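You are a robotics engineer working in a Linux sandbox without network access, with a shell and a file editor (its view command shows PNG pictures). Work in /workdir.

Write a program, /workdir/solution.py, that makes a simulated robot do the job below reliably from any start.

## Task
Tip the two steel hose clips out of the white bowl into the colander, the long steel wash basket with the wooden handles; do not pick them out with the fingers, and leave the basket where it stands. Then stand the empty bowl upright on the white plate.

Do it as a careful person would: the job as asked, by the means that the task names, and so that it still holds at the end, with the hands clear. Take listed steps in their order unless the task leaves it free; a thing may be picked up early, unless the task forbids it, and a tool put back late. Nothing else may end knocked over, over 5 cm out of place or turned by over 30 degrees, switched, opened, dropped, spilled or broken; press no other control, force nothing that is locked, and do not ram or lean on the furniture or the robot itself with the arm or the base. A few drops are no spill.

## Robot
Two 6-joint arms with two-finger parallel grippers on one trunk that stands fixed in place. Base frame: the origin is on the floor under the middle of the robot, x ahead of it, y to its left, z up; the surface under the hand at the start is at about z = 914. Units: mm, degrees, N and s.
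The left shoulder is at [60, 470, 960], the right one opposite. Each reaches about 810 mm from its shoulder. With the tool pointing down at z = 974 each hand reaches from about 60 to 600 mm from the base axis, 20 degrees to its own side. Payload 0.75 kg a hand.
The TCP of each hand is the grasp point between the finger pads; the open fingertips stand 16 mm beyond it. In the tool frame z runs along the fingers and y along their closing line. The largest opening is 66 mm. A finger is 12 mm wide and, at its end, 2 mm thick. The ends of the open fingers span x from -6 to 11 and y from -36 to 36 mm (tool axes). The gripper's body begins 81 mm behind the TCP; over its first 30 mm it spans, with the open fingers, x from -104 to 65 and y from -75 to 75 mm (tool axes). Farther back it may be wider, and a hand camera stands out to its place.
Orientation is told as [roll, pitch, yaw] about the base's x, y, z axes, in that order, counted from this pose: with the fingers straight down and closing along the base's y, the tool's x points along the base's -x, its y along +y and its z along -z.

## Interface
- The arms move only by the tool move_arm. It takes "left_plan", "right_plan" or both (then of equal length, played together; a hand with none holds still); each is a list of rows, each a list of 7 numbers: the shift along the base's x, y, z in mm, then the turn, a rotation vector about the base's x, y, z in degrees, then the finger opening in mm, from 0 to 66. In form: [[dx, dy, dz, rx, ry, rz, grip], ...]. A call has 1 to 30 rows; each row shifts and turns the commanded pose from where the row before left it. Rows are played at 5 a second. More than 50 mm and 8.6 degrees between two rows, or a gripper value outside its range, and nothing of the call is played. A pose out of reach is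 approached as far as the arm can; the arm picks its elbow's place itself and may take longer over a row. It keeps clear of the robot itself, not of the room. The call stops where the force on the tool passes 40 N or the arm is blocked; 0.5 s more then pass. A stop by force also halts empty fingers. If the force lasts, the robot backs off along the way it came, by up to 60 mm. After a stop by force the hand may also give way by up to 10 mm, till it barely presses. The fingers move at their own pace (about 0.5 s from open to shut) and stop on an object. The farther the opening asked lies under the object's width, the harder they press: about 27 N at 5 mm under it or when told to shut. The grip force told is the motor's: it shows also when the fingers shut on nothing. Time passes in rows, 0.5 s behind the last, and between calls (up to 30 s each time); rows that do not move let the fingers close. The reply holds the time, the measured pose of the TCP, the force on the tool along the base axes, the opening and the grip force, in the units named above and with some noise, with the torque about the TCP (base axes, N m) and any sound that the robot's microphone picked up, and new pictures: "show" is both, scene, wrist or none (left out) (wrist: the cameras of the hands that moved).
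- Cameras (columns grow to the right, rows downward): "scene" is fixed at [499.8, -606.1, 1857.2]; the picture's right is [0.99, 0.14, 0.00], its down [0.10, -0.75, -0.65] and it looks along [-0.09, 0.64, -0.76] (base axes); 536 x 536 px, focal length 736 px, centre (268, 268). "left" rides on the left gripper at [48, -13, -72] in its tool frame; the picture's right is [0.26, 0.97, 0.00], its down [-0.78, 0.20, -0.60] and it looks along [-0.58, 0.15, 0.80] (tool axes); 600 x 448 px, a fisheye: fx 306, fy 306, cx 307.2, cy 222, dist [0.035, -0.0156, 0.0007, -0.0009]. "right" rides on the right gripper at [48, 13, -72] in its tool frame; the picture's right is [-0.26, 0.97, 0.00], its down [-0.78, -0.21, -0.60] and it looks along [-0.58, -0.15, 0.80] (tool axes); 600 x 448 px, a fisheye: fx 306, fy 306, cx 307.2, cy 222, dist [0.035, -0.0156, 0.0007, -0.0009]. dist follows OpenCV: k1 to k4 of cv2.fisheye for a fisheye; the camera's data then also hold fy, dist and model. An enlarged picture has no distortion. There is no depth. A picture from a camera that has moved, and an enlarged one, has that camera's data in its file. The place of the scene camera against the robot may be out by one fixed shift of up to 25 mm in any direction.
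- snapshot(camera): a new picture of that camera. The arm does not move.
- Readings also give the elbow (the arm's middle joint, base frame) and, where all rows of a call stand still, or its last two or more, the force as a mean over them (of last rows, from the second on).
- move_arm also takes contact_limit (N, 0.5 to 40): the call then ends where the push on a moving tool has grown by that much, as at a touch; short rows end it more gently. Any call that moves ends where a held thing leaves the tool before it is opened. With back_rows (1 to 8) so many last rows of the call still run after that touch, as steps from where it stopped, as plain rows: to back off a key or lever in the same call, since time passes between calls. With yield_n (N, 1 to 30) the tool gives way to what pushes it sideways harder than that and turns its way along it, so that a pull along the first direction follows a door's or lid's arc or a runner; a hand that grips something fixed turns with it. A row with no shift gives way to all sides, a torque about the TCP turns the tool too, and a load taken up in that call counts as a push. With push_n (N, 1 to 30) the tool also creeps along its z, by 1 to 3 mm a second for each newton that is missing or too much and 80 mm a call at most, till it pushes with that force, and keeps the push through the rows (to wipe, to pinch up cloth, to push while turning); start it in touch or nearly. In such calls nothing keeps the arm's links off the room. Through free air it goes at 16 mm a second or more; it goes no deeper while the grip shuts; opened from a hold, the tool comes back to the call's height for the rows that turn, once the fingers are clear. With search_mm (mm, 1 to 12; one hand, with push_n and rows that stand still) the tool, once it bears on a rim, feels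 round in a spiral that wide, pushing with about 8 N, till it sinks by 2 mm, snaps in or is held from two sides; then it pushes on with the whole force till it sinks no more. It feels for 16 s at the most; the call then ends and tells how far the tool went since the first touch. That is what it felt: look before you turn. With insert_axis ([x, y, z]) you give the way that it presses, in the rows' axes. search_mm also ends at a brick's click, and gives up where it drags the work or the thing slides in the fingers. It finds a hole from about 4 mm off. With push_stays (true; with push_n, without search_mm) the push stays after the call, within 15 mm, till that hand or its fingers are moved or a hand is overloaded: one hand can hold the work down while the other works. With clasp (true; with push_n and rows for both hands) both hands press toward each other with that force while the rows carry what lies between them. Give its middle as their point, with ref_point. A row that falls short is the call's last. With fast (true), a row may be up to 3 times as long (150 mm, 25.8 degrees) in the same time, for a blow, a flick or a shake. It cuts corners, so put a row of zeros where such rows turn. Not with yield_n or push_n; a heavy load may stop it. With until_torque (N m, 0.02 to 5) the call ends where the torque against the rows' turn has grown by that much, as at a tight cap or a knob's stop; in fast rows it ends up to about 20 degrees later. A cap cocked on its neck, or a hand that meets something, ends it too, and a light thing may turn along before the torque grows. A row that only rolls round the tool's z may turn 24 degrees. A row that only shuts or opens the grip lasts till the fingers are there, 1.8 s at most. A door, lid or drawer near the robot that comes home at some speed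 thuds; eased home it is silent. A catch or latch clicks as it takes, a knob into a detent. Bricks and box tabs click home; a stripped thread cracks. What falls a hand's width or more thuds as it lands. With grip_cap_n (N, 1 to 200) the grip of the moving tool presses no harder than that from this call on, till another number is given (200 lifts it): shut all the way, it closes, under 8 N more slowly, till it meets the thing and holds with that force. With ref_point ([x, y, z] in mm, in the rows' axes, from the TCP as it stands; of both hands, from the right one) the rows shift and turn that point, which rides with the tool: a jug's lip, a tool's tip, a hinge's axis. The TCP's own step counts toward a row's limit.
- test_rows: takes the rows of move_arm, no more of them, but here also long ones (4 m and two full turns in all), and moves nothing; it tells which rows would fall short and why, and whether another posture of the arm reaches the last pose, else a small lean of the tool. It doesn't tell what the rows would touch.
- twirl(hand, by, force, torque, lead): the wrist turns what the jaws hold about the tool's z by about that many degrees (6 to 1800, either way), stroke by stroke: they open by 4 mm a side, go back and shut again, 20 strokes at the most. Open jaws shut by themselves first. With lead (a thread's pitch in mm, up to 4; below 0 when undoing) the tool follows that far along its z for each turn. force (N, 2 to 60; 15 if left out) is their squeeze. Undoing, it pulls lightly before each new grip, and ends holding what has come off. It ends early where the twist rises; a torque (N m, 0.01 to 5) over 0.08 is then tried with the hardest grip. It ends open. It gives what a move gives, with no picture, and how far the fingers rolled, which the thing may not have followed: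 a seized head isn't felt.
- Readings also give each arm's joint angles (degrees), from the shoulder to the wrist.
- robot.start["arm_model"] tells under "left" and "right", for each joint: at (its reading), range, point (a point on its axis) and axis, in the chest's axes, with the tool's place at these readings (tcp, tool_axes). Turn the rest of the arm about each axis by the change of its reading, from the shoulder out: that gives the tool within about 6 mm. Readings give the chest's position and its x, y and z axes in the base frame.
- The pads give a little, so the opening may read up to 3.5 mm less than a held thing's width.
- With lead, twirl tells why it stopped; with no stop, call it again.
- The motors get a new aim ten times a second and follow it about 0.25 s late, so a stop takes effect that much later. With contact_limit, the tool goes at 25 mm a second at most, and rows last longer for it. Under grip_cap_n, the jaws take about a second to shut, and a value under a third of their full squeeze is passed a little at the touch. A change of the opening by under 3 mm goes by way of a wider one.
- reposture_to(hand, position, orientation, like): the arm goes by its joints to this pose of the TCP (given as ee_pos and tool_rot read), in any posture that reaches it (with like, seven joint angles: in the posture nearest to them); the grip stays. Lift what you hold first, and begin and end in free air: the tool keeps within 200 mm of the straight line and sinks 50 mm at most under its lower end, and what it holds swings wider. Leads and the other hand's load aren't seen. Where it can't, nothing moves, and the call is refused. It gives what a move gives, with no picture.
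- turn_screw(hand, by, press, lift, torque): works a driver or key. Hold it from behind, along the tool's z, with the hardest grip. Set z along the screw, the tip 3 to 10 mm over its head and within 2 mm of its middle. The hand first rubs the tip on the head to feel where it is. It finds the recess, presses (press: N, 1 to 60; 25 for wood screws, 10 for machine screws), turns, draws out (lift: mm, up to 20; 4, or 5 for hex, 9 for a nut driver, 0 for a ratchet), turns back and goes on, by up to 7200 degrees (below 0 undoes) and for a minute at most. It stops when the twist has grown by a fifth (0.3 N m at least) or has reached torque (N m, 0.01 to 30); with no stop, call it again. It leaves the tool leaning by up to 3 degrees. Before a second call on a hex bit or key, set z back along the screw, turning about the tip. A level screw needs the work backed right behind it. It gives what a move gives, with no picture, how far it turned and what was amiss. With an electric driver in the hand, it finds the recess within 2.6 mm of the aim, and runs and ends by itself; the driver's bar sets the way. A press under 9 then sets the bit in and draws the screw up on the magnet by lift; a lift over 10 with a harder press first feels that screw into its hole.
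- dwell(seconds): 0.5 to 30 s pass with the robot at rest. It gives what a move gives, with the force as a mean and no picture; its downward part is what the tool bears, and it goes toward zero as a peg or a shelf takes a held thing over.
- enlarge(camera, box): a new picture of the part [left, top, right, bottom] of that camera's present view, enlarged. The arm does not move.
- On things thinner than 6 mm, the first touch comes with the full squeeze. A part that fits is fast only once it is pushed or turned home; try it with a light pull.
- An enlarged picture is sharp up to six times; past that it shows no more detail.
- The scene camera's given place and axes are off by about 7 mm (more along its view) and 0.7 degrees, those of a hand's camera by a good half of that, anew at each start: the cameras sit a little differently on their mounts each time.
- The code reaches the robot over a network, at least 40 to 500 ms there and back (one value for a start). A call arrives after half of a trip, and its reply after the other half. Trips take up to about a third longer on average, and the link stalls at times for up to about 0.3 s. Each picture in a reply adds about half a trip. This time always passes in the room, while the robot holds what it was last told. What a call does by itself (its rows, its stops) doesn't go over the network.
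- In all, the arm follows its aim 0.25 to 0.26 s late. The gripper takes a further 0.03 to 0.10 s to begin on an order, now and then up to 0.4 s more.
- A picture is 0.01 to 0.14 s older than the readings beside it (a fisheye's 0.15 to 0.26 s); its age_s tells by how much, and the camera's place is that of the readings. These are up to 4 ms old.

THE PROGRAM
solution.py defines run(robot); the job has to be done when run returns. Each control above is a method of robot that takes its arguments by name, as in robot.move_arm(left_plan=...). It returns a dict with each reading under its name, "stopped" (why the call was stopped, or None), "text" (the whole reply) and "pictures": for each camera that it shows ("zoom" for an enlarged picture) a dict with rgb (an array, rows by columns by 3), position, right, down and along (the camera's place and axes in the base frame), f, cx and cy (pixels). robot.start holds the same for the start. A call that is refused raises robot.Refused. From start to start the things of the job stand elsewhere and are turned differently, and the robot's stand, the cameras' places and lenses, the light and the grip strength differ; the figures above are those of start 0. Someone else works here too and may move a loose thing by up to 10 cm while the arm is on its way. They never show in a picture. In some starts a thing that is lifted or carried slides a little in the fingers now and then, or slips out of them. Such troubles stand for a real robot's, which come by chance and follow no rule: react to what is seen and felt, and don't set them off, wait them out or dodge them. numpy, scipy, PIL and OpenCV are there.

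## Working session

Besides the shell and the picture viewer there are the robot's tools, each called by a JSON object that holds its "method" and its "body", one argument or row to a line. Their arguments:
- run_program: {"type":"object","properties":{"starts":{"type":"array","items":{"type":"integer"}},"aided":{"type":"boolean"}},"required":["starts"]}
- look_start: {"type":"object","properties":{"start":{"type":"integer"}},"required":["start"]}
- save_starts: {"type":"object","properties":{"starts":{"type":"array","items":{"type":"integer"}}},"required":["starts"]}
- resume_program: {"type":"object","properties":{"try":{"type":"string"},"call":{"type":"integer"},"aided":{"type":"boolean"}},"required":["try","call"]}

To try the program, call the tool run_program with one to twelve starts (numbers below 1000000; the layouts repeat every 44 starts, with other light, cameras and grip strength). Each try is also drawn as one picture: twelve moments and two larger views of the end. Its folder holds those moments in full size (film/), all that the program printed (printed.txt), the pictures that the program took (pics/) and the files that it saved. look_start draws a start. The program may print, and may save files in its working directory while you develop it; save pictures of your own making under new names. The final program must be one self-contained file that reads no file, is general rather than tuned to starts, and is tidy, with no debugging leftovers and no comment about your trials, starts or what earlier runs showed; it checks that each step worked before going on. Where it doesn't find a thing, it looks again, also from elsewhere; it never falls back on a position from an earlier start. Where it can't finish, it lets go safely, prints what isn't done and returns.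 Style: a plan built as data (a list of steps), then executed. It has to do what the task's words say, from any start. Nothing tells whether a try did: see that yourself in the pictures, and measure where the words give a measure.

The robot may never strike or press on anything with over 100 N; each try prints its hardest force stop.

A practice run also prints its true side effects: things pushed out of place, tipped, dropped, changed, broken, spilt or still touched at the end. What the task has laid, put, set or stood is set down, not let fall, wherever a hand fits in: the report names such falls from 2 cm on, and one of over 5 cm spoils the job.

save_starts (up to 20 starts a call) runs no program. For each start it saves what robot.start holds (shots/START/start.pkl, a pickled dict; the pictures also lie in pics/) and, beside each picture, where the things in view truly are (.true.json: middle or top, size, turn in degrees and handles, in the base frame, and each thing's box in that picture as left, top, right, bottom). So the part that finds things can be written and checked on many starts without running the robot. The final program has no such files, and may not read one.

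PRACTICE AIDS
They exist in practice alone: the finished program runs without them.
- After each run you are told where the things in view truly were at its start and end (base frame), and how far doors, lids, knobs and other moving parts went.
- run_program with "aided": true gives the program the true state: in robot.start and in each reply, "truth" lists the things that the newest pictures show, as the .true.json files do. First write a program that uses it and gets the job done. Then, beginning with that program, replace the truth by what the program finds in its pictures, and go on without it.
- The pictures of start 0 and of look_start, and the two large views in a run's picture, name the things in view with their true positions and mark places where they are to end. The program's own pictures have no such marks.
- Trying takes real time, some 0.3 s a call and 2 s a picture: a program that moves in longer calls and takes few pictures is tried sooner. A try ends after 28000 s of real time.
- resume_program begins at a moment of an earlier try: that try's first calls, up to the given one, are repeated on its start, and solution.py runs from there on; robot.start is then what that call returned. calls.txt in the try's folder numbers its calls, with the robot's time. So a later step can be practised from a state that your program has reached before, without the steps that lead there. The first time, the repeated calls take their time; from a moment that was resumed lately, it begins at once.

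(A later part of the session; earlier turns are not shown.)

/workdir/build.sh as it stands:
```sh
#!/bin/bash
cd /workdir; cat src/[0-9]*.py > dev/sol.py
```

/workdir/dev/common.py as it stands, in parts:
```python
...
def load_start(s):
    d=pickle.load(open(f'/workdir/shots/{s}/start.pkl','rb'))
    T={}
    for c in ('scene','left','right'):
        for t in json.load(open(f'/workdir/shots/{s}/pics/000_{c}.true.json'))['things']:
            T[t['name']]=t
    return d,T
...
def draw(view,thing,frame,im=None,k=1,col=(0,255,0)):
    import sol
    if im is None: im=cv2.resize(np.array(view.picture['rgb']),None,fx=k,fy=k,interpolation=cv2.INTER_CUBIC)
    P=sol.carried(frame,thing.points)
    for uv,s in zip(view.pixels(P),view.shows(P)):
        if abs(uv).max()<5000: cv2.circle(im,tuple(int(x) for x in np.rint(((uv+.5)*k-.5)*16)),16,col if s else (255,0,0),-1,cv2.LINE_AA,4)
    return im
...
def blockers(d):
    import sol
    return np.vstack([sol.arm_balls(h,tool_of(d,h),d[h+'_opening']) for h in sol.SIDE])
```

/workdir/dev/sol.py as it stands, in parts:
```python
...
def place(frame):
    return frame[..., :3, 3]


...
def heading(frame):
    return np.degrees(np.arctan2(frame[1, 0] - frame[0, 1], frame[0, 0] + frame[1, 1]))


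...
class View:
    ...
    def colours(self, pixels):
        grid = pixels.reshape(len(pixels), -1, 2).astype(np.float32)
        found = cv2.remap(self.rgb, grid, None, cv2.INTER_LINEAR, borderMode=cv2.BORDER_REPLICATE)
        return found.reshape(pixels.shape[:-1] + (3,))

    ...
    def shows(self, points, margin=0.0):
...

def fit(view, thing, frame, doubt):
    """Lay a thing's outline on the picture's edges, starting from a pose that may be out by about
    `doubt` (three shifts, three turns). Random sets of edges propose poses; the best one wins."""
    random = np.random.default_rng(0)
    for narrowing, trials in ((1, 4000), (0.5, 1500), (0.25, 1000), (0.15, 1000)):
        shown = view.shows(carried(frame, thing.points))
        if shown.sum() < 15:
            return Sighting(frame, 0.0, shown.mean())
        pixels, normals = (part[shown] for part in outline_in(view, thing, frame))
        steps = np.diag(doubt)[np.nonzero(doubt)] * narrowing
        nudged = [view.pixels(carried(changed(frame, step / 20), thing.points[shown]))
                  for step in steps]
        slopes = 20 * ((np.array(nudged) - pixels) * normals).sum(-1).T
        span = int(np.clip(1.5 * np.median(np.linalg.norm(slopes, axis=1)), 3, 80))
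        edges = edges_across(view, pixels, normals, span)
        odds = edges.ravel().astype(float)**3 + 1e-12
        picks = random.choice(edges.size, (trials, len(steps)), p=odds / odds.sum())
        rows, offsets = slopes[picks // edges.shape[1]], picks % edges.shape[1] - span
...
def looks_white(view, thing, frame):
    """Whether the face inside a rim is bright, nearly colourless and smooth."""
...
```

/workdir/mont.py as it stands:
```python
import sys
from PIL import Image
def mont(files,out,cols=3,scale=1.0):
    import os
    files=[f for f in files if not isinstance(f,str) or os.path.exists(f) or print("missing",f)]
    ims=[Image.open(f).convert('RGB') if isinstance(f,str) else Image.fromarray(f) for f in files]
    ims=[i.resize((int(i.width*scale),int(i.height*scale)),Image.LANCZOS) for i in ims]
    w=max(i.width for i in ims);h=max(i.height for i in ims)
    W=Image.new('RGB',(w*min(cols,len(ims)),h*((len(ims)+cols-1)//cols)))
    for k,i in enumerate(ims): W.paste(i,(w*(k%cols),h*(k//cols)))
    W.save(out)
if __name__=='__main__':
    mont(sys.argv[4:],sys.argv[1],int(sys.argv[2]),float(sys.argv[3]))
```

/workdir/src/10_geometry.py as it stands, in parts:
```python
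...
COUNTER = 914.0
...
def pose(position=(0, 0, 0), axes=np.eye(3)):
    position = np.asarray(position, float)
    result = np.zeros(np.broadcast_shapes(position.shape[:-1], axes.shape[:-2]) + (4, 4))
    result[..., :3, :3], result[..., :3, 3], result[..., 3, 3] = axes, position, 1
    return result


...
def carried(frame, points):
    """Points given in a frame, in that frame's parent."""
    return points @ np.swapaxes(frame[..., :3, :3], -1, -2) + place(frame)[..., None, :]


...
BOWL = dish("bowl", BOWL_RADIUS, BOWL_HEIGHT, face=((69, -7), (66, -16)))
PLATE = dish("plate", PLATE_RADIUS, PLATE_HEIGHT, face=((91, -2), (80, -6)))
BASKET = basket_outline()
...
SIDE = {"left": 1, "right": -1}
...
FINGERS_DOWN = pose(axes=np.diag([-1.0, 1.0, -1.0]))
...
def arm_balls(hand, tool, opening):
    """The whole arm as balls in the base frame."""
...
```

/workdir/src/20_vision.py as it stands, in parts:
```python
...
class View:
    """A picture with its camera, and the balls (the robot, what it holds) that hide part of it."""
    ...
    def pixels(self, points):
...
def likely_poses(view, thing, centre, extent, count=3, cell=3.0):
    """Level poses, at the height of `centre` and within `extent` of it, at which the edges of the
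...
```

```bash
cd /workdir && P=runs/004_start6/pics; ls $P | grep png | tr '\n' ' '; cat runs/004_start6/log.txt; python mont.py pics/m.png 4 0.66 $(ls $P/*_left.png | tail -n +2)
```

```text
000_left.png 000_right.png 000_scene.png 001_left.png 002_left.png 005_left.png 008_left.png 009_left.png 009_scene.png 010_left.png 011_left.png 012_left.png 014_left.png 015_left.png 016_left.png 018_left.png 018_scene.png 019_left.png 025_left.png 025_scene.png PAR (-35, 32, 30)
hover 4.3 ez -2 op 66.0 0.1 tilt 1 0 dc [-47.  53. 139.] []
near 6.5 ez 2 op 66.0 0.0 tilt 1 0 dc [-24.  29.  71.] []
at 9.3 ez 2 op 50.2 0.1 tilt 1 0 dc [1. 1. 2.] []
shut 10.7 ez -2 op 11.6 21.1 tilt 1 4 dc [-4. -8. -4.] []
lift 13.2 ez -31 op 11.2 21.1 tilt 4 1 dc [-2. -9. -4.] []
lift2 15.2 ez -31 op 11.2 21.5 tilt 5 1 dc [-2. -9. -3.] []
over 18.8 ez -12 op 11.2 21.4 tilt 2 3 dc [ 1. -5. -2.] []
20 21.4 ez -17 op 11.2 20.6 tilt 20 20 dc [ 0. -6. -1.] []
40 23.7 ez -16 op 11.2 20.9 tilt 40 39 dc [-0. -6. -0.] []
60 26.1 ez -7 op 11.2 20.6 tilt 60 59 dc [-2. -7. -0.] []
80 28.5 ez -13 op 11.2 20.6 tilt 80 79 dc [-2. -8.  1.] [('heard', 'thud')]
100 30.9 ez -10 op 11.2 20.9 tilt 99 98 dc [-3. -9.  0.] []
120 33.2 ez -8 op 10.9 20.9 tilt 119 118 dc [ -2. -10.  -0.] []
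0 39.4 ez -31 op 10.9 21.0 tilt 4 2 dc [ 2. -5. -2.] []
overplate 45.2 ez -2 op 10.9 21.2 tilt 1 4 dc [-7. -8. -1.] []
lower 47.3 ez 2 op 10.9 20.8 tilt 1 3 dc [-6. -6. -0.] []
STOP stopped in row 10 (left hand): the force on the tool changed by as much as was asked; the commanded pose now lies on the row's line, as far along as the tool got
touch 50.2 ez 23 op 10.9 20.9 tilt 1 3 dc [-7. -6. -0.] []
open 51.7 ez 0 op 44.9 0.1 tilt 1 0 dc [-8. -6.  2.] []
away 54.3 ez -7 op 44.9 0.0 tilt 2 0 dc [-61.  48. 129.] []
```

View /workdir/pics/m.png

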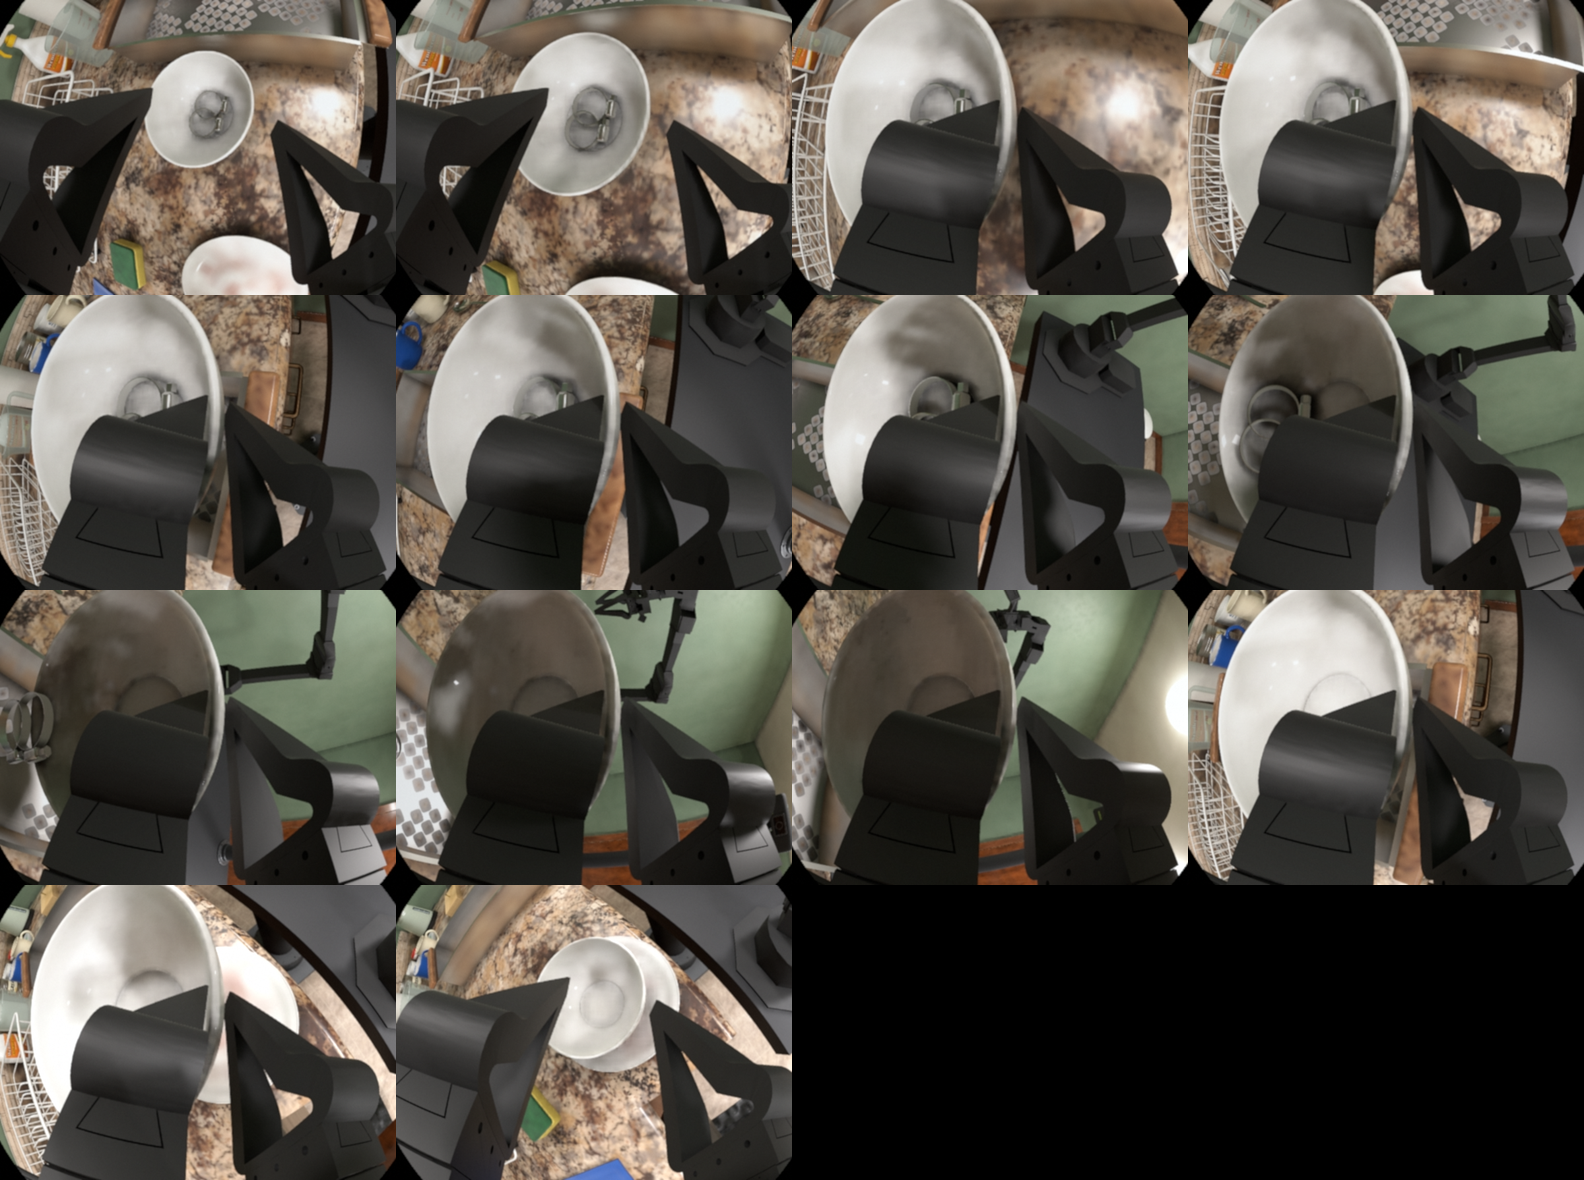

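```bash
cd /workdir && cat src/10_geometry.py src/20_vision.py > solution.py && cat >> solution.py <<'E'

def run(robot):
    import pickle
    d=robot.start
    def tool_of(h): return pose(d[h+'_ee_pos'],Rotation.from_euler('xyz',d[h+'_tool_rot'],degrees=True).as_matrix())@FINGERS_DOWN
    bl=np.vstack([arm_balls(h,tool_of(h),66) for h in SIDE])
    v=View(d['pictures']['scene'],bl);out=[]
    for th in (BOWL,PLATE,BASKET):
        for k,g in enumerate(likely_poses(v,th,np.array([500,50,COUNTER+th.height]),(300,600),count=2)):
            px=v.pixels(carried(g,th.points))
            box=np.clip([*(px.min(0)-14),*(px.max(0)+14)],0,536).astype(int).tolist()
            z=robot.enlarge(camera='scene',box=box)['pictures']['zoom']
            out.append((th.name,k,g,box,z))
    pickle.dump((out,bl,d['truth']),open('zoom.pkl','wb'))
E
```

```text
(no output)
```

{"method": "run_program", "body": {
  "starts": [1,4,6,8,9,10,14,46,51,52,93,97],
  "aided": true
}}

```text
start 1: the program ran to its end; ended at 4 s after 6 calls; force stops 0; side effects: none; picture: runs/007_start1/film.png
truly, at the start (base frame, mm): cereal bowl middle [620.0, 0.0, 948.0], turned -90.0 degrees; colander middle [594.0, -239.0, 963.0], turned -163.0 degrees; hose clip middle [618.0, -13.0, 930.0], turned -89.0 degrees; hose clip middle [622.0, 13.0, 930.0], turned -89.0 degrees; plate top [531.0, 274.0, 920.0], turned -101.0 degrees; side plate middle [531.0, 274.0, 924.0], turned -101.0 degrees
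truly, at the end (base frame, mm): cereal bowl middle [620.0, 0.0, 948.0], turned -90.0 degrees; colander middle [594.0, -239.0, 963.0], turned -163.0 degrees; hose clip middle [618.0, -13.0, 930.0], turned -89.0 degrees; hose clip middle [622.0, 13.0, 930.0], turned -89.0 degrees; plate top [531.0, 274.0, 920.0], turned -101.0 degrees; side plate middle [531.0, 274.0, 924.0], turned -101.0 degrees

start 4: the program ran to its end; ended at 5 s after 6 calls; force stops 0; side effects: none; picture: runs/007_start4/film.png
truly, at the start (base frame, mm): cereal bowl middle [470.0, 150.0, 948.0], turned -90.0 degrees; colander middle [470.0, -30.0, 963.0], turned 0.0 degrees; hose clip middle [468.0, 137.0, 930.0], turned -89.0 degrees; hose clip middle [472.0, 163.0, 930.0], turned -89.0 degrees; plate top [394.0, 414.0, 920.0], turned -97.0 degrees; side plate middle [394.0, 414.0, 924.0], turned -97.0 degrees; wood screw middle [595.0, -500.0, 968.0], slid to 0.0 (shut 0.0, open 24.0); sponge middle [585.0, 460.0, 930.0]; timber cleat middle [595.0, -500.0, 933.0], turned -90.0 degrees; cross screwdriver middle [545.0, -750.0, 929.0], turned -86.0 degrees; spoon middle [605.0, -315.0, 923.0], turned -2.0 degrees
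truly, at the end (base frame, mm): cereal bowl middle [470.0, 150.0, 948.0], turned -90.0 degrees; colander middle [470.0, -30.0, 963.0], turned 0.0 degrees; hose clip middle [468.0, 137.0, 930.0], turned -89.0 degrees; hose clip middle [472.0, 163.0, 930.0], turned -89.0 degrees; plate top [394.0, 414.0, 920.0], turned -97.0 degrees; side plate middle [394.0, 414.0, 924.0], turned -97.0 degrees; wood screw middle [595.0, -500.0, 968.0], slid to 0.0 (shut 0.0, open 24.0); sponge middle [585.0, 460.0, 930.0]; timber cleat middle [595.0, -500.0, 933.0], turned -90.0 degrees; cross screwdriver middle [545.0, -750.0, 929.0], turned -86.0 degrees; spoon middle [605.0, -315.0, 923.0], turned -2.0 degrees
truly, parts that move: wood screw slides from 0 (shut) to 24 (open) mm: 0 at the start, 0 to 0 on the way, 0 at the end

start 6: the program ran to its end; ended at 6 s after 6 calls; force stops 0; side effects: none; picture: runs/007_start6/film.png
truly, at the start (base frame, mm): cereal bowl middle [470.0, 100.0, 948.0], turned -90.0 degrees; colander middle [470.0, -80.0, 963.0], turned 0.0 degrees; hose clip middle [468.0, 87.0, 930.0], turned -89.0 degrees; hose clip middle [472.0, 113.0, 930.0], turned -89.0 degrees; plate top [363.0, 353.0, 920.0], turned 164.0 degrees; side plate middle [363.0, 353.0, 924.0], turned 164.0 degrees; wood screw middle [595.0, -550.0, 968.0], slid to 0.0 (shut 0.0, open 24.0); sponge middle [585.0, 410.0, 930.0]; timber cleat middle [595.0, -550.0, 933.0], turned -90.0 degrees; spoon middle [605.0, -365.0, 923.0], turned -2.0 degrees; microfibre cloth middle [610.0, 663.0, 917.0], its own corners [[498.0, 775.0, 917.0], [497.0, 552.0, 917.0], [721.0, 550.0, 918.0], [723.0, 775.0, 918.0]], 100% lying open
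truly, at the end (base frame, mm): cereal bowl middle [470.0, 100.0, 948.0], turned -90.0 degrees; colander middle [470.0, -80.0, 963.0], turned 0.0 degrees; hose clip middle [468.0, 87.0, 930.0], turned -89.0 degrees; hose clip middle [472.0, 113.0, 930.0], turned -89.0 degrees; plate top [363.0, 353.0, 920.0], turned 164.0 degrees; side plate middle [363.0, 353.0, 924.0], turned 164.0 degrees; wood screw middle [595.0, -550.0, 968.0], slid to 0.0 (shut 0.0, open 24.0); sponge middle [585.0, 410.0, 930.0]; timber cleat middle [595.0, -550.0, 933.0], turned -90.0 degrees; spoon middle [605.0, -365.0, 923.0], turned -2.0 degrees; microfibre cloth middle [610.0, 663.0, 917.0], its own corners [[498.0, 775.0, 917.0], [497.0, 552.0, 917.0], [721.0, 550.0, 918.0], [723.0, 775.0, 918.0]], 100% lying open
truly, parts that move: wood screw slides from 0 (shut) to 24 (open) mm: 0 at the start, 0 to 0 on the way, 0 at the end

start 8: the program ran to its end; ended at 4 s after 6 calls; force stops 0; side effects: none; picture: runs/007_start8/film.png
truly, at the start (base frame, mm): cereal bowl middle [470.0, 200.0, 948.0], turned -90.0 degrees; colander middle [445.0, -61.0, 963.0], turned -179.0 degrees; hose clip middle [468.0, 187.0, 930.0], turned -89.0 degrees; hose clip middle [472.0, 213.0, 930.0], turned -89.0 degrees; plate top [344.0, 505.0, 920.0], turned 104.0 degrees; side plate middle [344.0, 505.0, 924.0], turned 104.0 degrees; wood screw middle [595.0, -450.0, 968.0], slid to 0.0 (shut 0.0, open 24.0); sponge middle [585.0, 510.0, 930.0]; timber cleat middle [595.0, -450.0, 933.0], turned -90.0 degrees; cross screwdriver middle [545.0, -700.0, 929.0], turned -86.0 degrees; cloth drawer middle [462.0, 354.0, 759.0], slid to 0.0 (shut 0.0, open 380.0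)
truly, at the end (base frame, mm): cereal bowl middle [470.0, 200.0, 948.0], turned -90.0 degrees; colander middle [445.0, -61.0, 963.0], turned -179.0 degrees; hose clip middle [468.0, 187.0, 930.0], turned -89.0 degrees; hose clip middle [472.0, 213.0, 930.0], turned -89.0 degrees; plate top [344.0, 505.0, 920.0], turned 104.0 degrees; side plate middle [344.0, 505.0, 924.0], turned 104.0 degrees; wood screw middle [595.0, -450.0, 968.0], slid to 0.0 (shut 0.0, open 24.0); sponge middle [585.0, 510.0, 930.0]; timber cleat middle [595.0, -450.0, 933.0], turned -90.0 degrees; cross screwdriver middle [545.0, -700.0, 929.0], turned -86.0 degrees; cloth drawer middle [462.0, 354.0, 759.0], slid to 0.0 (shut 0.0, open 380.0)
truly, parts that move: wood screw slides from 0 (shut) to 24 (open) mm: 0 at the start, 0 to 0 on the way, 0 at the end; cloth drawer slides from 0 (shut) to 380 (open) mm: 0 at the start, 0 to 0 on the way, 0 at the end

start 9: the program ran to its end; ended at 6 s after 6 calls; force stops 0; side effects: none; picture: runs/007_start9/film.png
truly, at the start (base frame, mm): cereal bowl middle [470.0, 150.0, 948.0], turned -90.0 degrees; colander middle [470.0, -30.0, 963.0], turned 0.0 degrees; hose clip middle [468.0, 137.0, 930.0], turned -89.0 degrees; hose clip middle [472.0, 163.0, 930.0], turned -89.0 degrees; plate top [364.0, 379.0, 920.0], turned -117.0 degrees; side plate middle [364.0, 379.0, 924.0], turned -117.0 degrees; wood screw middle [595.0, -500.0, 968.0], slid to 0.0 (shut 0.0, open 24.0); sponge middle [585.0, 460.0, 930.0]; timber cleat middle [595.0, -500.0, 933.0], turned -90.0 degrees; cross screwdriver middle [545.0, -750.0, 929.0], turned -86.0 degrees; spoon middle [605.0, -315.0, 923.0], turned -2.0 degrees
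truly, at the end (base frame, mm): cereal bowl middle [470.0, 150.0, 948.0], turned -90.0 degrees; colander middle [470.0, -30.0, 963.0], turned 0.0 degrees; hose clip middle [468.0, 137.0, 930.0], turned -89.0 degrees; hose clip middle [472.0, 163.0, 930.0], turned -89.0 degrees; plate top [364.0, 379.0, 920.0], turned -117.0 degrees; side plate middle [364.0, 379.0, 924.0], turned -117.0 degrees; wood screw middle [595.0, -500.0, 968.0], slid to 0.0 (shut 0.0, open 24.0); sponge middle [585.0, 460.0, 930.0]; timber cleat middle [595.0, -500.0, 933.0], turned -90.0 degrees; cross screwdriver middle [545.0, -750.0, 929.0], turned -86.0 degrees; spoon middle [605.0, -315.0, 923.0], turned -2.0 degrees
truly, parts that move: wood screw slides from 0 (shut) to 24 (open) mm: 0 at the start, 0 to 0 on the way, 0 at the end

start 10: the program ran to its end; ended at 7 s after 6 calls; force stops 0; side effects: none; picture: runs/007_start10/film.png
truly, at the start (base frame, mm): cereal bowl middle [470.0, 200.0, 948.0], turned -90.0 degrees; colander middle [417.0, -81.0, 963.0], turned -173.0 degrees; hose clip middle [468.0, 187.0, 930.0], turned -89.0 degrees; hose clip middle [472.0, 213.0, 930.0], turned -89.0 degrees; plate top [328.0, 435.0, 920.0], turned -179.0 degrees; side plate middle [328.0, 435.0, 924.0], turned -179.0 degrees; wood screw middle [595.0, -450.0, 968.0], slid to 0.0 (shut 0.0, open 24.0); sponge middle [585.0, 510.0, 930.0]; timber cleat middle [595.0, -450.0, 933.0], turned -90.0 degrees; cross screwdriver middle [545.0, -700.0, 929.0], turned -86.0 degrees; cloth drawer middle [462.0, 354.0, 759.0], slid to 0.0 (shut 0.0, open 380.0)
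truly, at the end (base frame, mm): cereal bowl middle [470.0, 200.0, 948.0], turned -90.0 degrees; colander middle [417.0, -81.0, 963.0], turned -173.0 degrees; hose clip middle [468.0, 187.0, 930.0], turned -89.0 degrees; hose clip middle [472.0, 213.0, 930.0], turned -89.0 degrees; plate top [328.0, 435.0, 920.0], turned -179.0 degrees; side plate middle [328.0, 435.0, 924.0], turned -179.0 degrees; wood screw middle [595.0, -450.0, 968.0], slid to 0.0 (shut 0.0, open 24.0); sponge middle [585.0, 510.0, 930.0]; timber cleat middle [595.0, -450.0, 933.0], turned -90.0 degrees; cross screwdriver middle [545.0, -700.0, 929.0], turned -86.0 degrees; cloth drawer middle [462.0, 354.0, 759.0], slid to 0.0 (shut 0.0, open 380.0)
truly, parts that move: wood screw slides from 0 (shut) to 24 (open) mm: 0 at the start, 0 to 0 on the way, 0 at the end; cloth drawer slides from 0 (shut) to 380 (open) mm: 0 at the start, 0 to 0 on the way, 0 at the end

start 14: the program ran to its end; ended at 4 s after 6 calls; force stops 0; side effects: none; picture: runs/007_start14/film.png
truly, at the start (base frame, mm): cereal bowl middle [470.0, 100.0, 948.0], turned -90.0 degrees; colander middle [432.0, -156.0, 963.0], turned -10.0 degrees; hose clip middle [468.0, 87.0, 930.0], turned -89.0 degrees; hose clip middle [472.0, 113.0, 930.0], turned -89.0 degrees; plate top [407.0, 342.0, 920.0], turned -80.0 degrees; side plate middle [407.0, 342.0, 924.0], turned -80.0 degrees; wood screw middle [595.0, -550.0, 968.0], slid to 0.0 (shut 0.0, open 24.0); sponge middle [585.0, 410.0, 930.0]; timber cleat middle [595.0, -550.0, 933.0], turned -90.0 degrees; spoon middle [605.0, -365.0, 923.0], turned -2.0 degrees; microfibre cloth middle [610.0, 663.0, 917.0], its own corners [[498.0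, 775.0, 917.0], [497.0, 552.0, 917.0], [721.0, 550.0, 918.0], [723.0, 775.0, 918.0]], 100% lying open
truly, at the end (base frame, mm): cereal bowl middle [470.0, 100.0, 948.0], turned -90.0 degrees; colander middle [432.0, -156.0, 963.0], turned -10.0 degrees; hose clip middle [468.0, 87.0, 930.0], turned -89.0 degrees; hose clip middle [472.0, 113.0, 930.0], turned -89.0 degrees; plate top [407.0, 342.0, 920.0], turned -80.0 degrees; side plate middle [407.0, 342.0, 924.0], turned -80.0 degrees; wood screw middle [595.0, -550.0, 968.0], slid to 0.0 (shut 0.0, open 24.0); sponge middle [585.0, 410.0, 930.0]; timber cleat middle [595.0, -550.0, 933.0], turned -90.0 degrees; spoon middle [605.0, -365.0, 923.0], turned -2.0 degrees; microfibre cloth middle [610.0, 663.0, 917.0], its own corners [[498.0, 775.0, 917.0], [497.0, 552.0, 917.0], [721.0, 550.0, 918.0], [723.0, 775.0, 918.0]], 100% lying open
truly, parts that move: wood screw slides from 0 (shut) to 24 (open) mm: 0 at the start, 0 to 0 on the way, 0 at the end

start 46: the program ran to its end; ended at 5 s after 6 calls; force stops 0; side effects: none; picture: runs/007_start46/film.png
truly, at the start (base frame, mm): cereal bowl middle [520.0, 100.0, 948.0], turned -90.0 degrees; colander middle [520.0, -80.0, 963.0], turned 0.0 degrees; hose clip middle [518.0, 87.0, 930.0], turned -89.0 degrees; hose clip middle [522.0, 113.0, 930.0], turned -89.0 degrees; plate top [383.0, 347.0, 920.0], turned -4.0 degrees; side plate middle [383.0, 347.0, 924.0], turned -4.0 degrees; wood screw middle [645.0, -550.0, 968.0], slid to 0.0 (shut 0.0, open 24.0); sponge middle [635.0, 410.0, 930.0]; timber cleat middle [645.0, -550.0, 933.0], turned -90.0 degrees
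truly, at the end (base frame, mm): cereal bowl middle [520.0, 100.0, 948.0], turned -90.0 degrees; colander middle [520.0, -80.0, 963.0], turned 0.0 degrees; hose clip middle [518.0, 87.0, 930.0], turned -89.0 degrees; hose clip middle [522.0, 113.0, 930.0], turned -89.0 degrees; plate top [383.0, 347.0, 920.0], turned -4.0 degrees; side plate middle [383.0, 347.0, 924.0], turned -4.0 degrees; wood screw middle [645.0, -550.0, 968.0], slid to 0.0 (shut 0.0, open 24.0); sponge middle [635.0, 410.0, 930.0]; timber cleat middle [645.0, -550.0, 933.0], turned -90.0 degrees
truly, parts that move: wood screw slides from 0 (shut) to 24 (open) mm: 0 at the start, 0 to 0 on the way, 0 at the end

start 51: the program ran to its end; ended at 5 s after 6 calls; force stops 0; side effects: none; picture: runs/007_start51/film.png
truly, at the start (base frame, mm): cereal bowl middle [470.0, 150.0, 948.0], turned -90.0 degrees; colander middle [435.0, -76.0, 963.0], turned 11.0 degrees; hose clip middle [468.0, 137.0, 930.0], turned -89.0 degrees; hose clip middle [472.0, 163.0, 930.0], turned -89.0 degrees; plate top [382.0, 387.0, 920.0], turned 85.0 degrees; side plate middle [382.0, 387.0, 924.0], turned 85.0 degrees; wood screw middle [595.0, -500.0, 968.0], slid to 0.0 (shut 0.0, open 24.0); sponge middle [585.0, 460.0, 930.0]; timber cleat middle [595.0, -500.0, 933.0], turned -90.0 degrees; cross screwdriver middle [545.0, -750.0, 929.0], turned -86.0 degrees; spoon middle [605.0, -315.0, 923.0], turned -2.0 degrees
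truly, at the end (base frame, mm): cereal bowl middle [470.0, 150.0, 948.0], turned -90.0 degrees; colander middle [435.0, -76.0, 963.0], turned 11.0 degrees; hose clip middle [468.0, 137.0, 930.0], turned -89.0 degrees; hose clip middle [472.0, 163.0, 930.0], turned -89.0 degrees; plate top [382.0, 387.0, 920.0], turned 85.0 degrees; side plate middle [382.0, 387.0, 924.0], turned 85.0 degrees; wood screw middle [595.0, -500.0, 968.0], slid to 0.0 (shut 0.0, open 24.0); sponge middle [585.0, 460.0, 930.0]; timber cleat middle [595.0, -500.0, 933.0], turned -90.0 degrees; cross screwdriver middle [545.0, -750.0, 929.0], turned -86.0 degrees; spoon middle [605.0, -315.0, 923.0], turned -2.0 degrees
truly, parts that move: wood screw slides from 0 (shut) to 24 (open) mm: 0 at the start, 0 to 0 on the way, 0 at the end

start 52: the program ran to its end; ended at 5 s after 6 calls; force stops 0; side effects: none; picture: runs/007_start52/film.png
truly, at the start (base frame, mm): cereal bowl middle [470.0, 200.0, 948.0], turned -90.0 degrees; colander middle [445.0, -61.0, 963.0], turned -179.0 degrees; hose clip middle [468.0, 187.0, 930.0], turned -89.0 degrees; hose clip middle [472.0, 213.0, 930.0], turned -89.0 degrees; plate top [344.0, 505.0, 920.0], turned 104.0 degrees; side plate middle [344.0, 505.0, 924.0], turned 104.0 degrees; wood screw middle [595.0, -450.0, 968.0], slid to 0.0 (shut 0.0, open 24.0); sponge middle [585.0, 510.0, 930.0]; timber cleat middle [595.0, -450.0, 933.0], turned -90.0 degrees; cross screwdriver middle [545.0, -700.0, 929.0], turned -86.0 degrees; cloth drawer middle [462.0, 354.0, 759.0], slid to 0.0 (shut 0.0, open 380.0)
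truly, at the end (base frame, mm): cereal bowl middle [470.0, 200.0, 948.0], turned -90.0 degrees; colander middle [445.0, -61.0, 963.0], turned -179.0 degrees; hose clip middle [468.0, 187.0, 930.0], turned -89.0 degrees; hose clip middle [472.0, 213.0, 930.0], turned -89.0 degrees; plate top [344.0, 505.0, 920.0], turned 104.0 degrees; side plate middle [344.0, 505.0, 924.0], turned 104.0 degrees; wood screw middle [595.0, -450.0, 968.0], slid to 0.0 (shut 0.0, open 24.0); sponge middle [585.0, 510.0, 930.0]; timber cleat middle [595.0, -450.0, 933.0], turned -90.0 degrees; cross screwdriver middle [545.0, -700.0, 929.0], turned -86.0 degrees; cloth drawer middle [462.0, 354.0, 759.0], slid to 0.0 (shut 0.0, open 380.0)
truly, parts that move: wood screw slides from 0 (shut) to 24 (open) mm: 0 at the start, 0 to 0 on the way, 0 at the end; cloth drawer slides from 0 (shut) to 380 (open) mm: 0 at the start, 0 to 0 on the way, 0 at the end

start 93: the program ran to its end; ended at 7 s after 6 calls; force stops 0; side effects: none; picture: runs/007_start93/film.png
truly, at the start (base frame, mm): cereal bowl middle [520.0, 200.0, 948.0], turned -90.0 degrees; colander middle [528.0, -57.0, 963.0], turned 179.0 degrees; hose clip middle [518.0, 187.0, 930.0], turned -89.0 degrees; hose clip middle [522.0, 213.0, 930.0], turned -89.0 degrees; plate top [415.0, 417.0, 920.0], turned 174.0 degrees; side plate middle [415.0, 417.0, 924.0], turned 174.0 degrees; wood screw middle [645.0, -450.0, 968.0], slid to 0.0 (shut 0.0, open 24.0); sponge middle [635.0, 510.0, 930.0]; timber cleat middle [645.0, -450.0, 933.0], turned -90.0 degrees; cross screwdriver middle [595.0, -700.0, 929.0], turned -86.0 degrees
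truly, at the end (base frame, mm): cereal bowl middle [520.0, 200.0, 948.0], turned -90.0 degrees; colander middle [528.0, -57.0, 963.0], turned 179.0 degrees; hose clip middle [518.0, 187.0, 930.0], turned -89.0 degrees; hose clip middle [522.0, 213.0, 930.0], turned -89.0 degrees; plate top [415.0, 417.0, 920.0], turned 174.0 degrees; side plate middle [415.0, 417.0, 924.0], turned 174.0 degrees; wood screw middle [645.0, -450.0, 968.0], slid to 0.0 (shut 0.0, open 24.0); sponge middle [635.0, 510.0, 930.0]; timber cleat middle [645.0, -450.0, 933.0], turned -90.0 degrees; cross screwdriver middle [595.0, -700.0, 929.0], turned -86.0 degrees
truly, parts that move: wood screw slides from 0 (shut) to 24 (open) mm: 0 at the start, 0 to 0 on the way, 0 at the end

start 97: the program ran to its end; ended at 7 s after 6 calls; force stops 0; side effects: none; picture: runs/007_start97/film.png
truly, at the start (base frame, mm): cereal bowl middle [470.0, 150.0, 948.0], turned -90.0 degrees; colander middle [470.0, -30.0, 963.0], turned 0.0 degrees; hose clip middle [468.0, 137.0, 930.0], turned -89.0 degrees; hose clip middle [472.0, 163.0, 930.0], turned -89.0 degrees; plate top [364.0, 379.0, 920.0], turned -117.0 degrees; side plate middle [364.0, 379.0, 924.0], turned -117.0 degrees; wood screw middle [595.0, -500.0, 968.0], slid to 0.0 (shut 0.0, open 24.0); sponge middle [585.0, 460.0, 930.0]; timber cleat middle [595.0, -500.0, 933.0], turned -90.0 degrees; cross screwdriver middle [545.0, -750.0, 929.0], turned -86.0 degrees; spoon middle [605.0, -315.0, 923.0], turned -2.0 degrees
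truly, at the end (base frame, mm): cereal bowl middle [470.0, 150.0, 948.0], turned -90.0 degrees; colander middle [470.0, -30.0, 963.0], turned 0.0 degrees; hose clip middle [468.0, 137.0, 930.0], turned -89.0 degrees; hose clip middle [472.0, 163.0, 930.0], turned -89.0 degrees; plate top [364.0, 379.0, 920.0], turned -117.0 degrees; side plate middle [364.0, 379.0, 924.0], turned -117.0 degrees; wood screw middle [595.0, -500.0, 968.0], slid to 0.0 (shut 0.0, open 24.0); sponge middle [585.0, 460.0, 930.0]; timber cleat middle [595.0, -500.0, 933.0], turned -90.0 degrees; cross screwdriver middle [545.0, -750.0, 929.0], turned -86.0 degrees; spoon middle [605.0, -315.0, 923.0], turned -2.0 degrees
truly, parts that move: wood screw slides from 0 (shut) to 24 (open) mm: 0 at the start, 0 to 0 on the way, 0 at the end
```

```bash
cd /workdir && python - <<'E'
import re
p='src/20_vision.py';s=open(p).read()
s=s.replace('''def fit(view, thing, frame, doubt):
    """Lay a thing's outline on the picture's edges, starting from a pose that may be out by about
    `doubt` (three shifts, three turns). Random sets of edges propose poses; the best one wins."""''','''def fit(view, thing, frame, doubts):
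    """Lay a thing's outline on the picture's edges, starting from a pose that may be out by about
    each of the changes in `doubts`. Random sets of edges propose poses; the best one wins."""''')
s=s.replace("steps = np.diag(doubt)[np.nonzero(doubt)] * narrowing","steps = doubts * narrowing")
open(p,'w').write(s)
E
./build.sh; cat > dev/t8.py <<'E'
from common import *
from sol import *
import glob
res={};ims=[]
for f in sorted(glob.glob('../runs/007_*/zoom.pkl')):
    out,bl,tr=pickle.load(open(f,'rb'));T={t['name']:t for t in tr};s=int(f.split('start')[1].split('/')[0])
    for name,k,g,box,z in out:
        th,n={'bowl':(BOWL,'cereal bowl'),'plate':(PLATE,'side plate'),'basket':(BASKET,'colander')}[name]
        v=View(z,bl)
        D=np.diag([6.,6,0,0,0,1.5])[[0,1,2,5]];D[2,:3]=0.04*(v.eye-place(g))
        si=fit(v,th,g,D[:4 if th is BASKET else 3])
        e=place(si.pose)-[*T[n]['centre'][:2],COUNTER+th.height]
        res.setdefault((name,k),[]).append([s,*e,(heading(si.pose)-T[n]['yaw']+90)%180-90 if th is BASKET else 0,si.support,si.share,1 if th is BASKET else looks_white(v,th,si.pose),*z['rgb'].shape[:2]])
        if k==0 and s in (4,10,97): ims.append(draw(v,th,si.pose))
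for k,r in res.items():
    print(k);print(np.array(r) if k[1]==0 else np.array(r)[:,[0,1,2,5,7]].T)
mont(ims,'/workdir/pics/m.png',3,0.7)
E
cd dev; python t8.py
```

```text
('bowl', 0)
[[  1.    35.48   0.76  13.7    0.     0.95   1.     1.   536.   536.  ]
 [ 10.    15.55  -2.69  25.11   0.     0.91   1.     1.   536.   536.  ]
 [ 14.    -9.57  17.14  15.56   0.     0.93   1.     1.   536.   536.  ]
 [  4.   -13.16  12.31 -15.15   0.     0.88   1.     1.   536.   536.  ]
 [ 46.    19.96  12.61  -0.02   0.     0.91   1.     1.   536.   536.  ]
 [ 51.    13.08  12.62  14.22   0.     0.96   1.     1.   536.   536.  ]
 [ 52.     8.78  -9.13  10.29   0.     0.86   0.91   1.   536.   536.  ]
 [  6.    20.91  16.49 -15.92   0.     0.92   1.     1.   536.   536.  ]
 [  8.    29.93   1.79  16.46   0.     0.97   1.     1.   536.   536.  ]
 [  9.   -11.06  21.76  -7.22   0.     0.79   1.     1.   536.   536.  ]
 [ 93.    -4.74  19.6    8.29   0.     0.94   1.     1.   536.   536.  ]
 [ 97.    -5.93 -21.54 -26.8    0.     0.92   0.74   1.   536.   536.  ]]
('bowl', 1)
[[   1.     10.     14.      4.     46.     51.     52.      6.      8.      9.     93.     97.  ]
 [-169.65  -71.45  -75.35   26.71 -165.67   -7.29  -95.08   33.62 -199.67  -37.64 -226.6   -99.42]
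 [  55.27  408.33    4.77   -1.29  -15.4   349.27  387.53    7.21  322.42  -40.44  220.46  403.91]
 [   0.65    0.96    0.76    0.84    0.92    0.86    0.96    0.88    0.98    0.87    0.94    0.89]
 [   1.      1.      1.      1.      1.      1.      1.      1.      1.      1.      1.      1.  ]]
('plate', 0)
[[  1.    28.83 -15.37  27.4    0.     0.72   1.     1.   536.   536.  ]
 [ 10.    17.14   4.35  31.12   0.     0.95   1.     1.   536.   536.  ]
 [ 14.   -12.95   5.78  26.13   0.     0.79   1.     1.   536.   536.  ]
 [  4.    -6.54  -5.08  -2.03   0.     0.78   1.     1.   536.   536.  ]
 [ 46.    14.94  -3.35  14.91   0.     0.92   1.     1.   536.   536.  ]
 [ 51.    15.96  14.52  17.89   0.     0.95   0.93   1.   536.   536.  ]
 [ 52.    12.85 -11.35   7.27   0.     0.95   1.     1.   536.   536.  ]
 [  6.    30.45  -0.64  -2.59   0.     0.85   1.     1.   536.   536.  ]
 [  8.    26.69  -1.75  21.17   0.     0.97   0.53   1.   536.   536.  ]
 [  9.    -5.47  -2.67  13.11   0.     0.84   1.     1.   536.   536.  ]
 [ 93.    -2.17  18.57   9.06   0.     0.93   0.57   1.   536.   536.  ]
 [ 97.    -5.75  -8.04 -12.63   0.     0.91   1.     1.   536.   536.  ]]
('plate', 1)
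[[   1.     10.     14.      4.     46.     51.     52.      6.      8.      9.     93.     97.  ]
 [ 199.84  147.46   28.34   -0.67   14.86   70.2   142.82   79.17  197.03   12.06  209.51  101.71]
 [-213.27 -352.87 -225.36  -22.24   -3.61 -304.93 -447.11 -112.76 -345.99  -77.12 -237.41 -406.1 ]
 [   0.12    0.02    0.07    0.15    0.91   -0.05    0.19    0.18   -0.12    0.04    0.17    0.36]
 [   1.      1.      0.      1.      1.      1.      1.      1.      1.      1.      1.      1.  ]]
('basket', 0)
[[  1.    30.41  -3.11  17.82  -0.8    0.49   0.93   1.   536.   536.  ]
 [ 10.    17.64  15.3   36.44  -0.22   0.39   1.     1.   536.   536.  ]
 [ 14.    -8.94   6.23  20.23   0.95   0.52   1.     1.   536.   536.  ]
 [  4.    -2.83 -16.07   8.5   -0.05   0.77   1.     1.   536.   536.  ]
 [ 46.    12.79  -1.84   6.39  -0.39   0.55   0.94   1.   536.   536.  ]
 [ 51.     7.44  15.5   12.4    0.23   0.44   1.     1.   536.   536.  ]
 [ 52.     7.01  -8.03   6.94  -0.36   0.52   1.     1.   536.   536.  ]
 [  6.    36.73 -17.43  12.99  -0.55   0.67   0.97   1.   536.   536.  ]
 [  8.    27.13  22.66  34.87   0.43   0.48   1.     1.   536.   536.  ]
 [  9.     1.81 -19.49  26.61  -0.17   0.58   1.     1.   536.   536.  ]
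 [ 93.   -13.91  31.26  19.25  -0.13   0.53   1.     1.   536.   536.  ]
 [ 97.    -8.57 -11.04 -21.58  -0.02   0.48   0.81   1.   536.   536.  ]]
('basket', 1)
[[  1.    10.    14.     4.    46.    51.    52.     6.     8.     9.    93.    97.  ]
 [ -8.51  20.76  19.04  20.49 -10.57  44.67 357.24  57.15  -8.81  23.83 -43.23 -48.88]
 [-16.51 -60.32 -15.97 -16.3  175.81  52.69 417.15 -16.57  21.65 -19.43  33.14  45.25]
 [  0.31   0.15   0.39   0.47   0.12   0.34   0.58   0.57   0.53   0.45   0.41   0.39]
 [  1.     1.     1.     1.     1.     1.     1.     1.     1.     1.     1.     1.  ]]
```

View /workdir/pics/m.png

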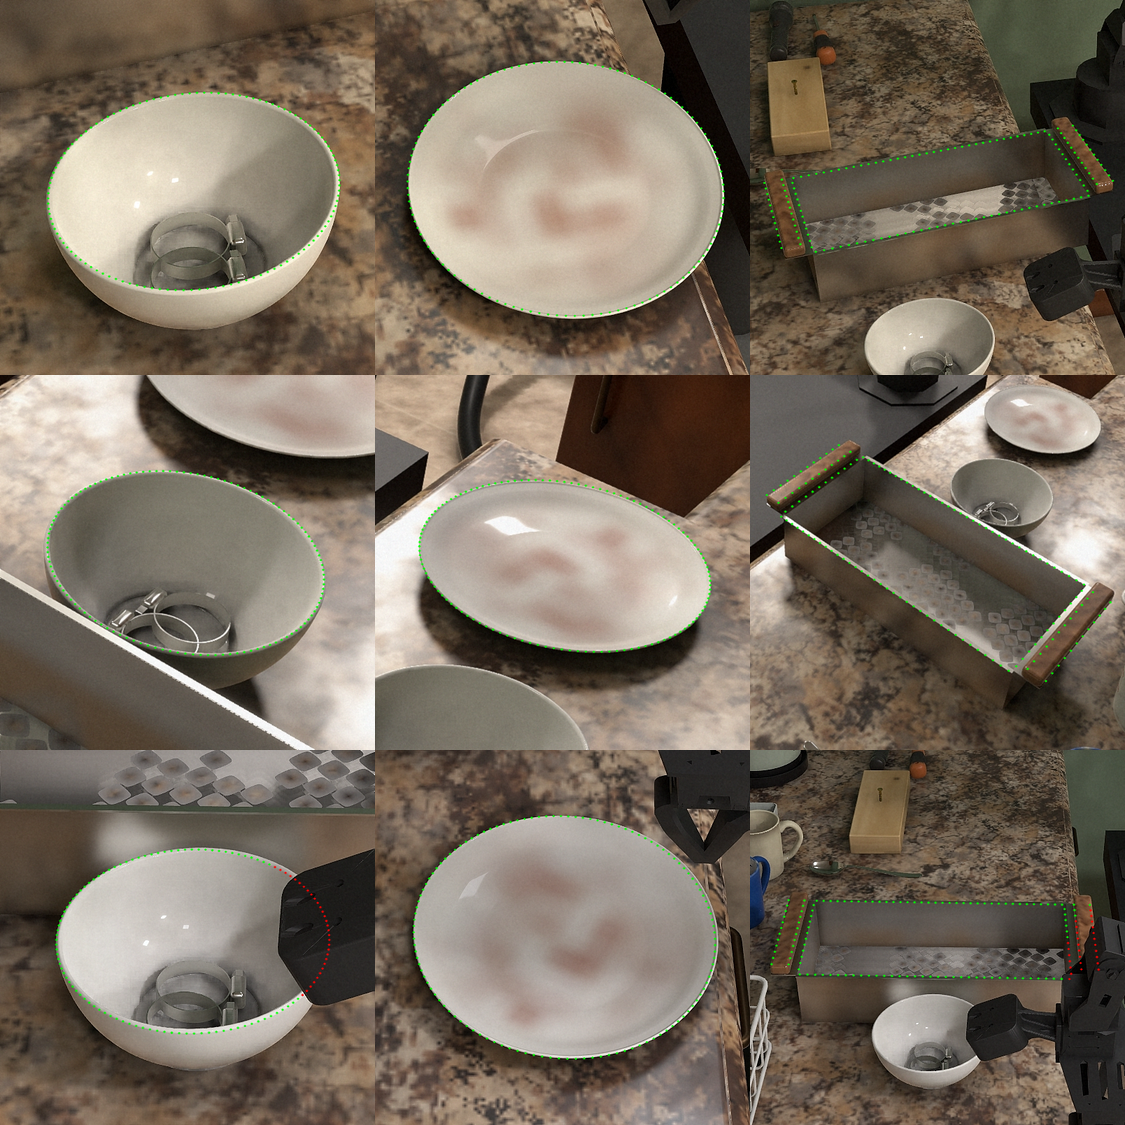

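```bash
cd /workdir && cat > dev/t9.py <<'E'
from common import *
import sol,time,sys
from sol import *
H=np.array([[[s*208,y,11] for y in np.linspace(-70,70,40)] for s in(-1,1)],float)
res=[]
for s in sorted(int(x) for x in os.listdir('../shots')):
    d,T=load_start(s);v=View(d['pictures']['scene'],blockers(d));th=BASKET;n='colander'
    for k,g in enumerate(likely_poses(v,th,np.array([500,50,COUNTER+th.height]),(300,600))):
        D=np.diag([6.,6,0,0,0,1.5])[[0,1,2,5]];D[2,:3]=0.03*(v.eye-place(g))
        si=fit(v,th,g,D)
        P=carried(si.pose,H);sh=v.shows(P);c=v.colours(v.pixels(P));grey=c.mean(-1)+5
        if not sh.any(): sh[:]=True
        warm=(c[...,0]-c[...,2])/grey;grain=abs(grey-np.roll(grey,2,1))/grey
        p=place(si.pose);q=v.eye+(p-v.eye)*(1000-v.eye[2])/(p[2]-v.eye[2])
        allw=np.median((v.rgb[...,0]-v.rgb[...,2])/(v.rgb.mean(-1)+5))
        res.append([s,k,*(q-[*T[n]['centre'][:2],0])[:2],p[2]-1000,np.linalg.norm(q-place(g)),si.support,si.share,np.median(warm[sh]),np.percentile(warm[sh],25),np.median(grain[sh]),allw])
r=np.array(res);good=np.hypot(r[:,2],r[:,3])<70
g=r[good&(r[:,1]==0)];print(len(g),'\n',g.min(0),'\n',np.median(g,0),'\n',g.max(0))
print(g[np.argsort(g[:,6])[:5]]);print(g[np.argsort(g[:,9])[:5]])
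b=r[~good];print('wrong');print(b[np.argsort(-b[:,6])[:14]])
E
cd dev; python t9.py
```

```text
60 
 [  0.     0.   -19.75 -40.08 -26.54   0.1    0.23   0.77   0.43   0.11   0.04   0.06] 
 [53.5   0.    0.36  1.38 11.7   2.72  0.53  1.    0.72  0.67  0.08  0.25] 
 [107.     0.    47.59  47.25  37.98   8.36   0.78   1.     0.93   0.9    0.12   0.47]
[[ 88.     0.     8.01 -29.43  19.05   7.46   0.23   1.     0.62   0.46   0.07   0.25]
 [ 44.     0.     9.57  16.15  32.93   4.06   0.28   1.     0.65   0.51   0.12   0.32]
 [ 97.     0.   -16.01  15.94   3.1    1.47   0.36   0.77   0.67   0.64   0.08   0.1 ]
 [ 50.     0.    -0.53  -1.57  -4.3    0.68   0.4    1.     0.79   0.75   0.08   0.31]
 [107.     0.   -10.38  -2.18   8.04   5.38   0.4    1.     0.85   0.82   0.1    0.45]]
[[104.     0.   -15.99   6.59  26.6    8.36   0.58   1.     0.43   0.11   0.04   0.27]
 [ 13.     0.   -19.75  13.28  16.73   1.74   0.55   1.     0.76   0.28   0.04   0.25]
 [ 12.     0.     1.94  -7.38  19.74   5.49   0.45   1.     0.51   0.37   0.07   0.15]
 [  6.     0.    30.15  -7.14  12.66   3.81   0.64   0.97   0.5    0.39   0.06   0.17]
 [  4.     0.    -6.26  -9.44   5.75   0.62   0.78   1.     0.49   0.41   0.05   0.23]]
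wrong
[[  62.      2.    327.46  290.67  -31.88    1.41    0.61    0.6     0.14    0.07    0.05    0.06]
 [  52.      1.    344.49  438.46  -19.98    3.77    0.55    0.6     0.43    0.22    0.06    0.22]
 [  10.      2.    373.99  354.77   -7.69    7.23    0.51    0.51    0.37    0.2     0.08    0.2 ]
 [  52.      2.    345.96  393.83   -7.07    5.17    0.5     0.63    0.37    0.24    0.03    0.22]
 [ 102.      2.     27.1    82.28  -26.69    1.32    0.36    1.      0.63    0.57    0.05    0.2 ]
 [  95.      2.    -22.79  104.64  -29.35    4.62    0.21    1.      0.73    0.54    0.07    0.23]
 [  16.      2.    371.86  319.37  -11.82    1.63    0.19    1.      0.4     0.35    0.1     0.22]
 [  58.      2.    365.3   435.47   44.78   10.81    0.18    1.      0.29    0.23    0.14    0.26]
 [  94.      2.    310.12  338.91   10.38    8.6     0.18    1.      0.36    0.31    0.14    0.31]
 [ 106.      2.     80.6   275.57   15.2     1.62    0.18    1.      0.24    0.14    0.05    0.39]
 [  89.      1.   -237.04  273.16  -19.47    1.27    0.16    1.      0.6     0.36    0.05    0.11]
 [  46.      2.    105.25  283.88   17.97    2.25    0.13    1.      0.15    0.04    0.04    0.28]
 [  89.      2.   -237.5   312.98  -25.88    0.5     0.12    1.      0.36    0.3     0.06    0.11]
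 [  56.      1.     27.16  164.06    8.22    1.95    0.11    1.      0.59    0.38    0.09    0.16]]
```

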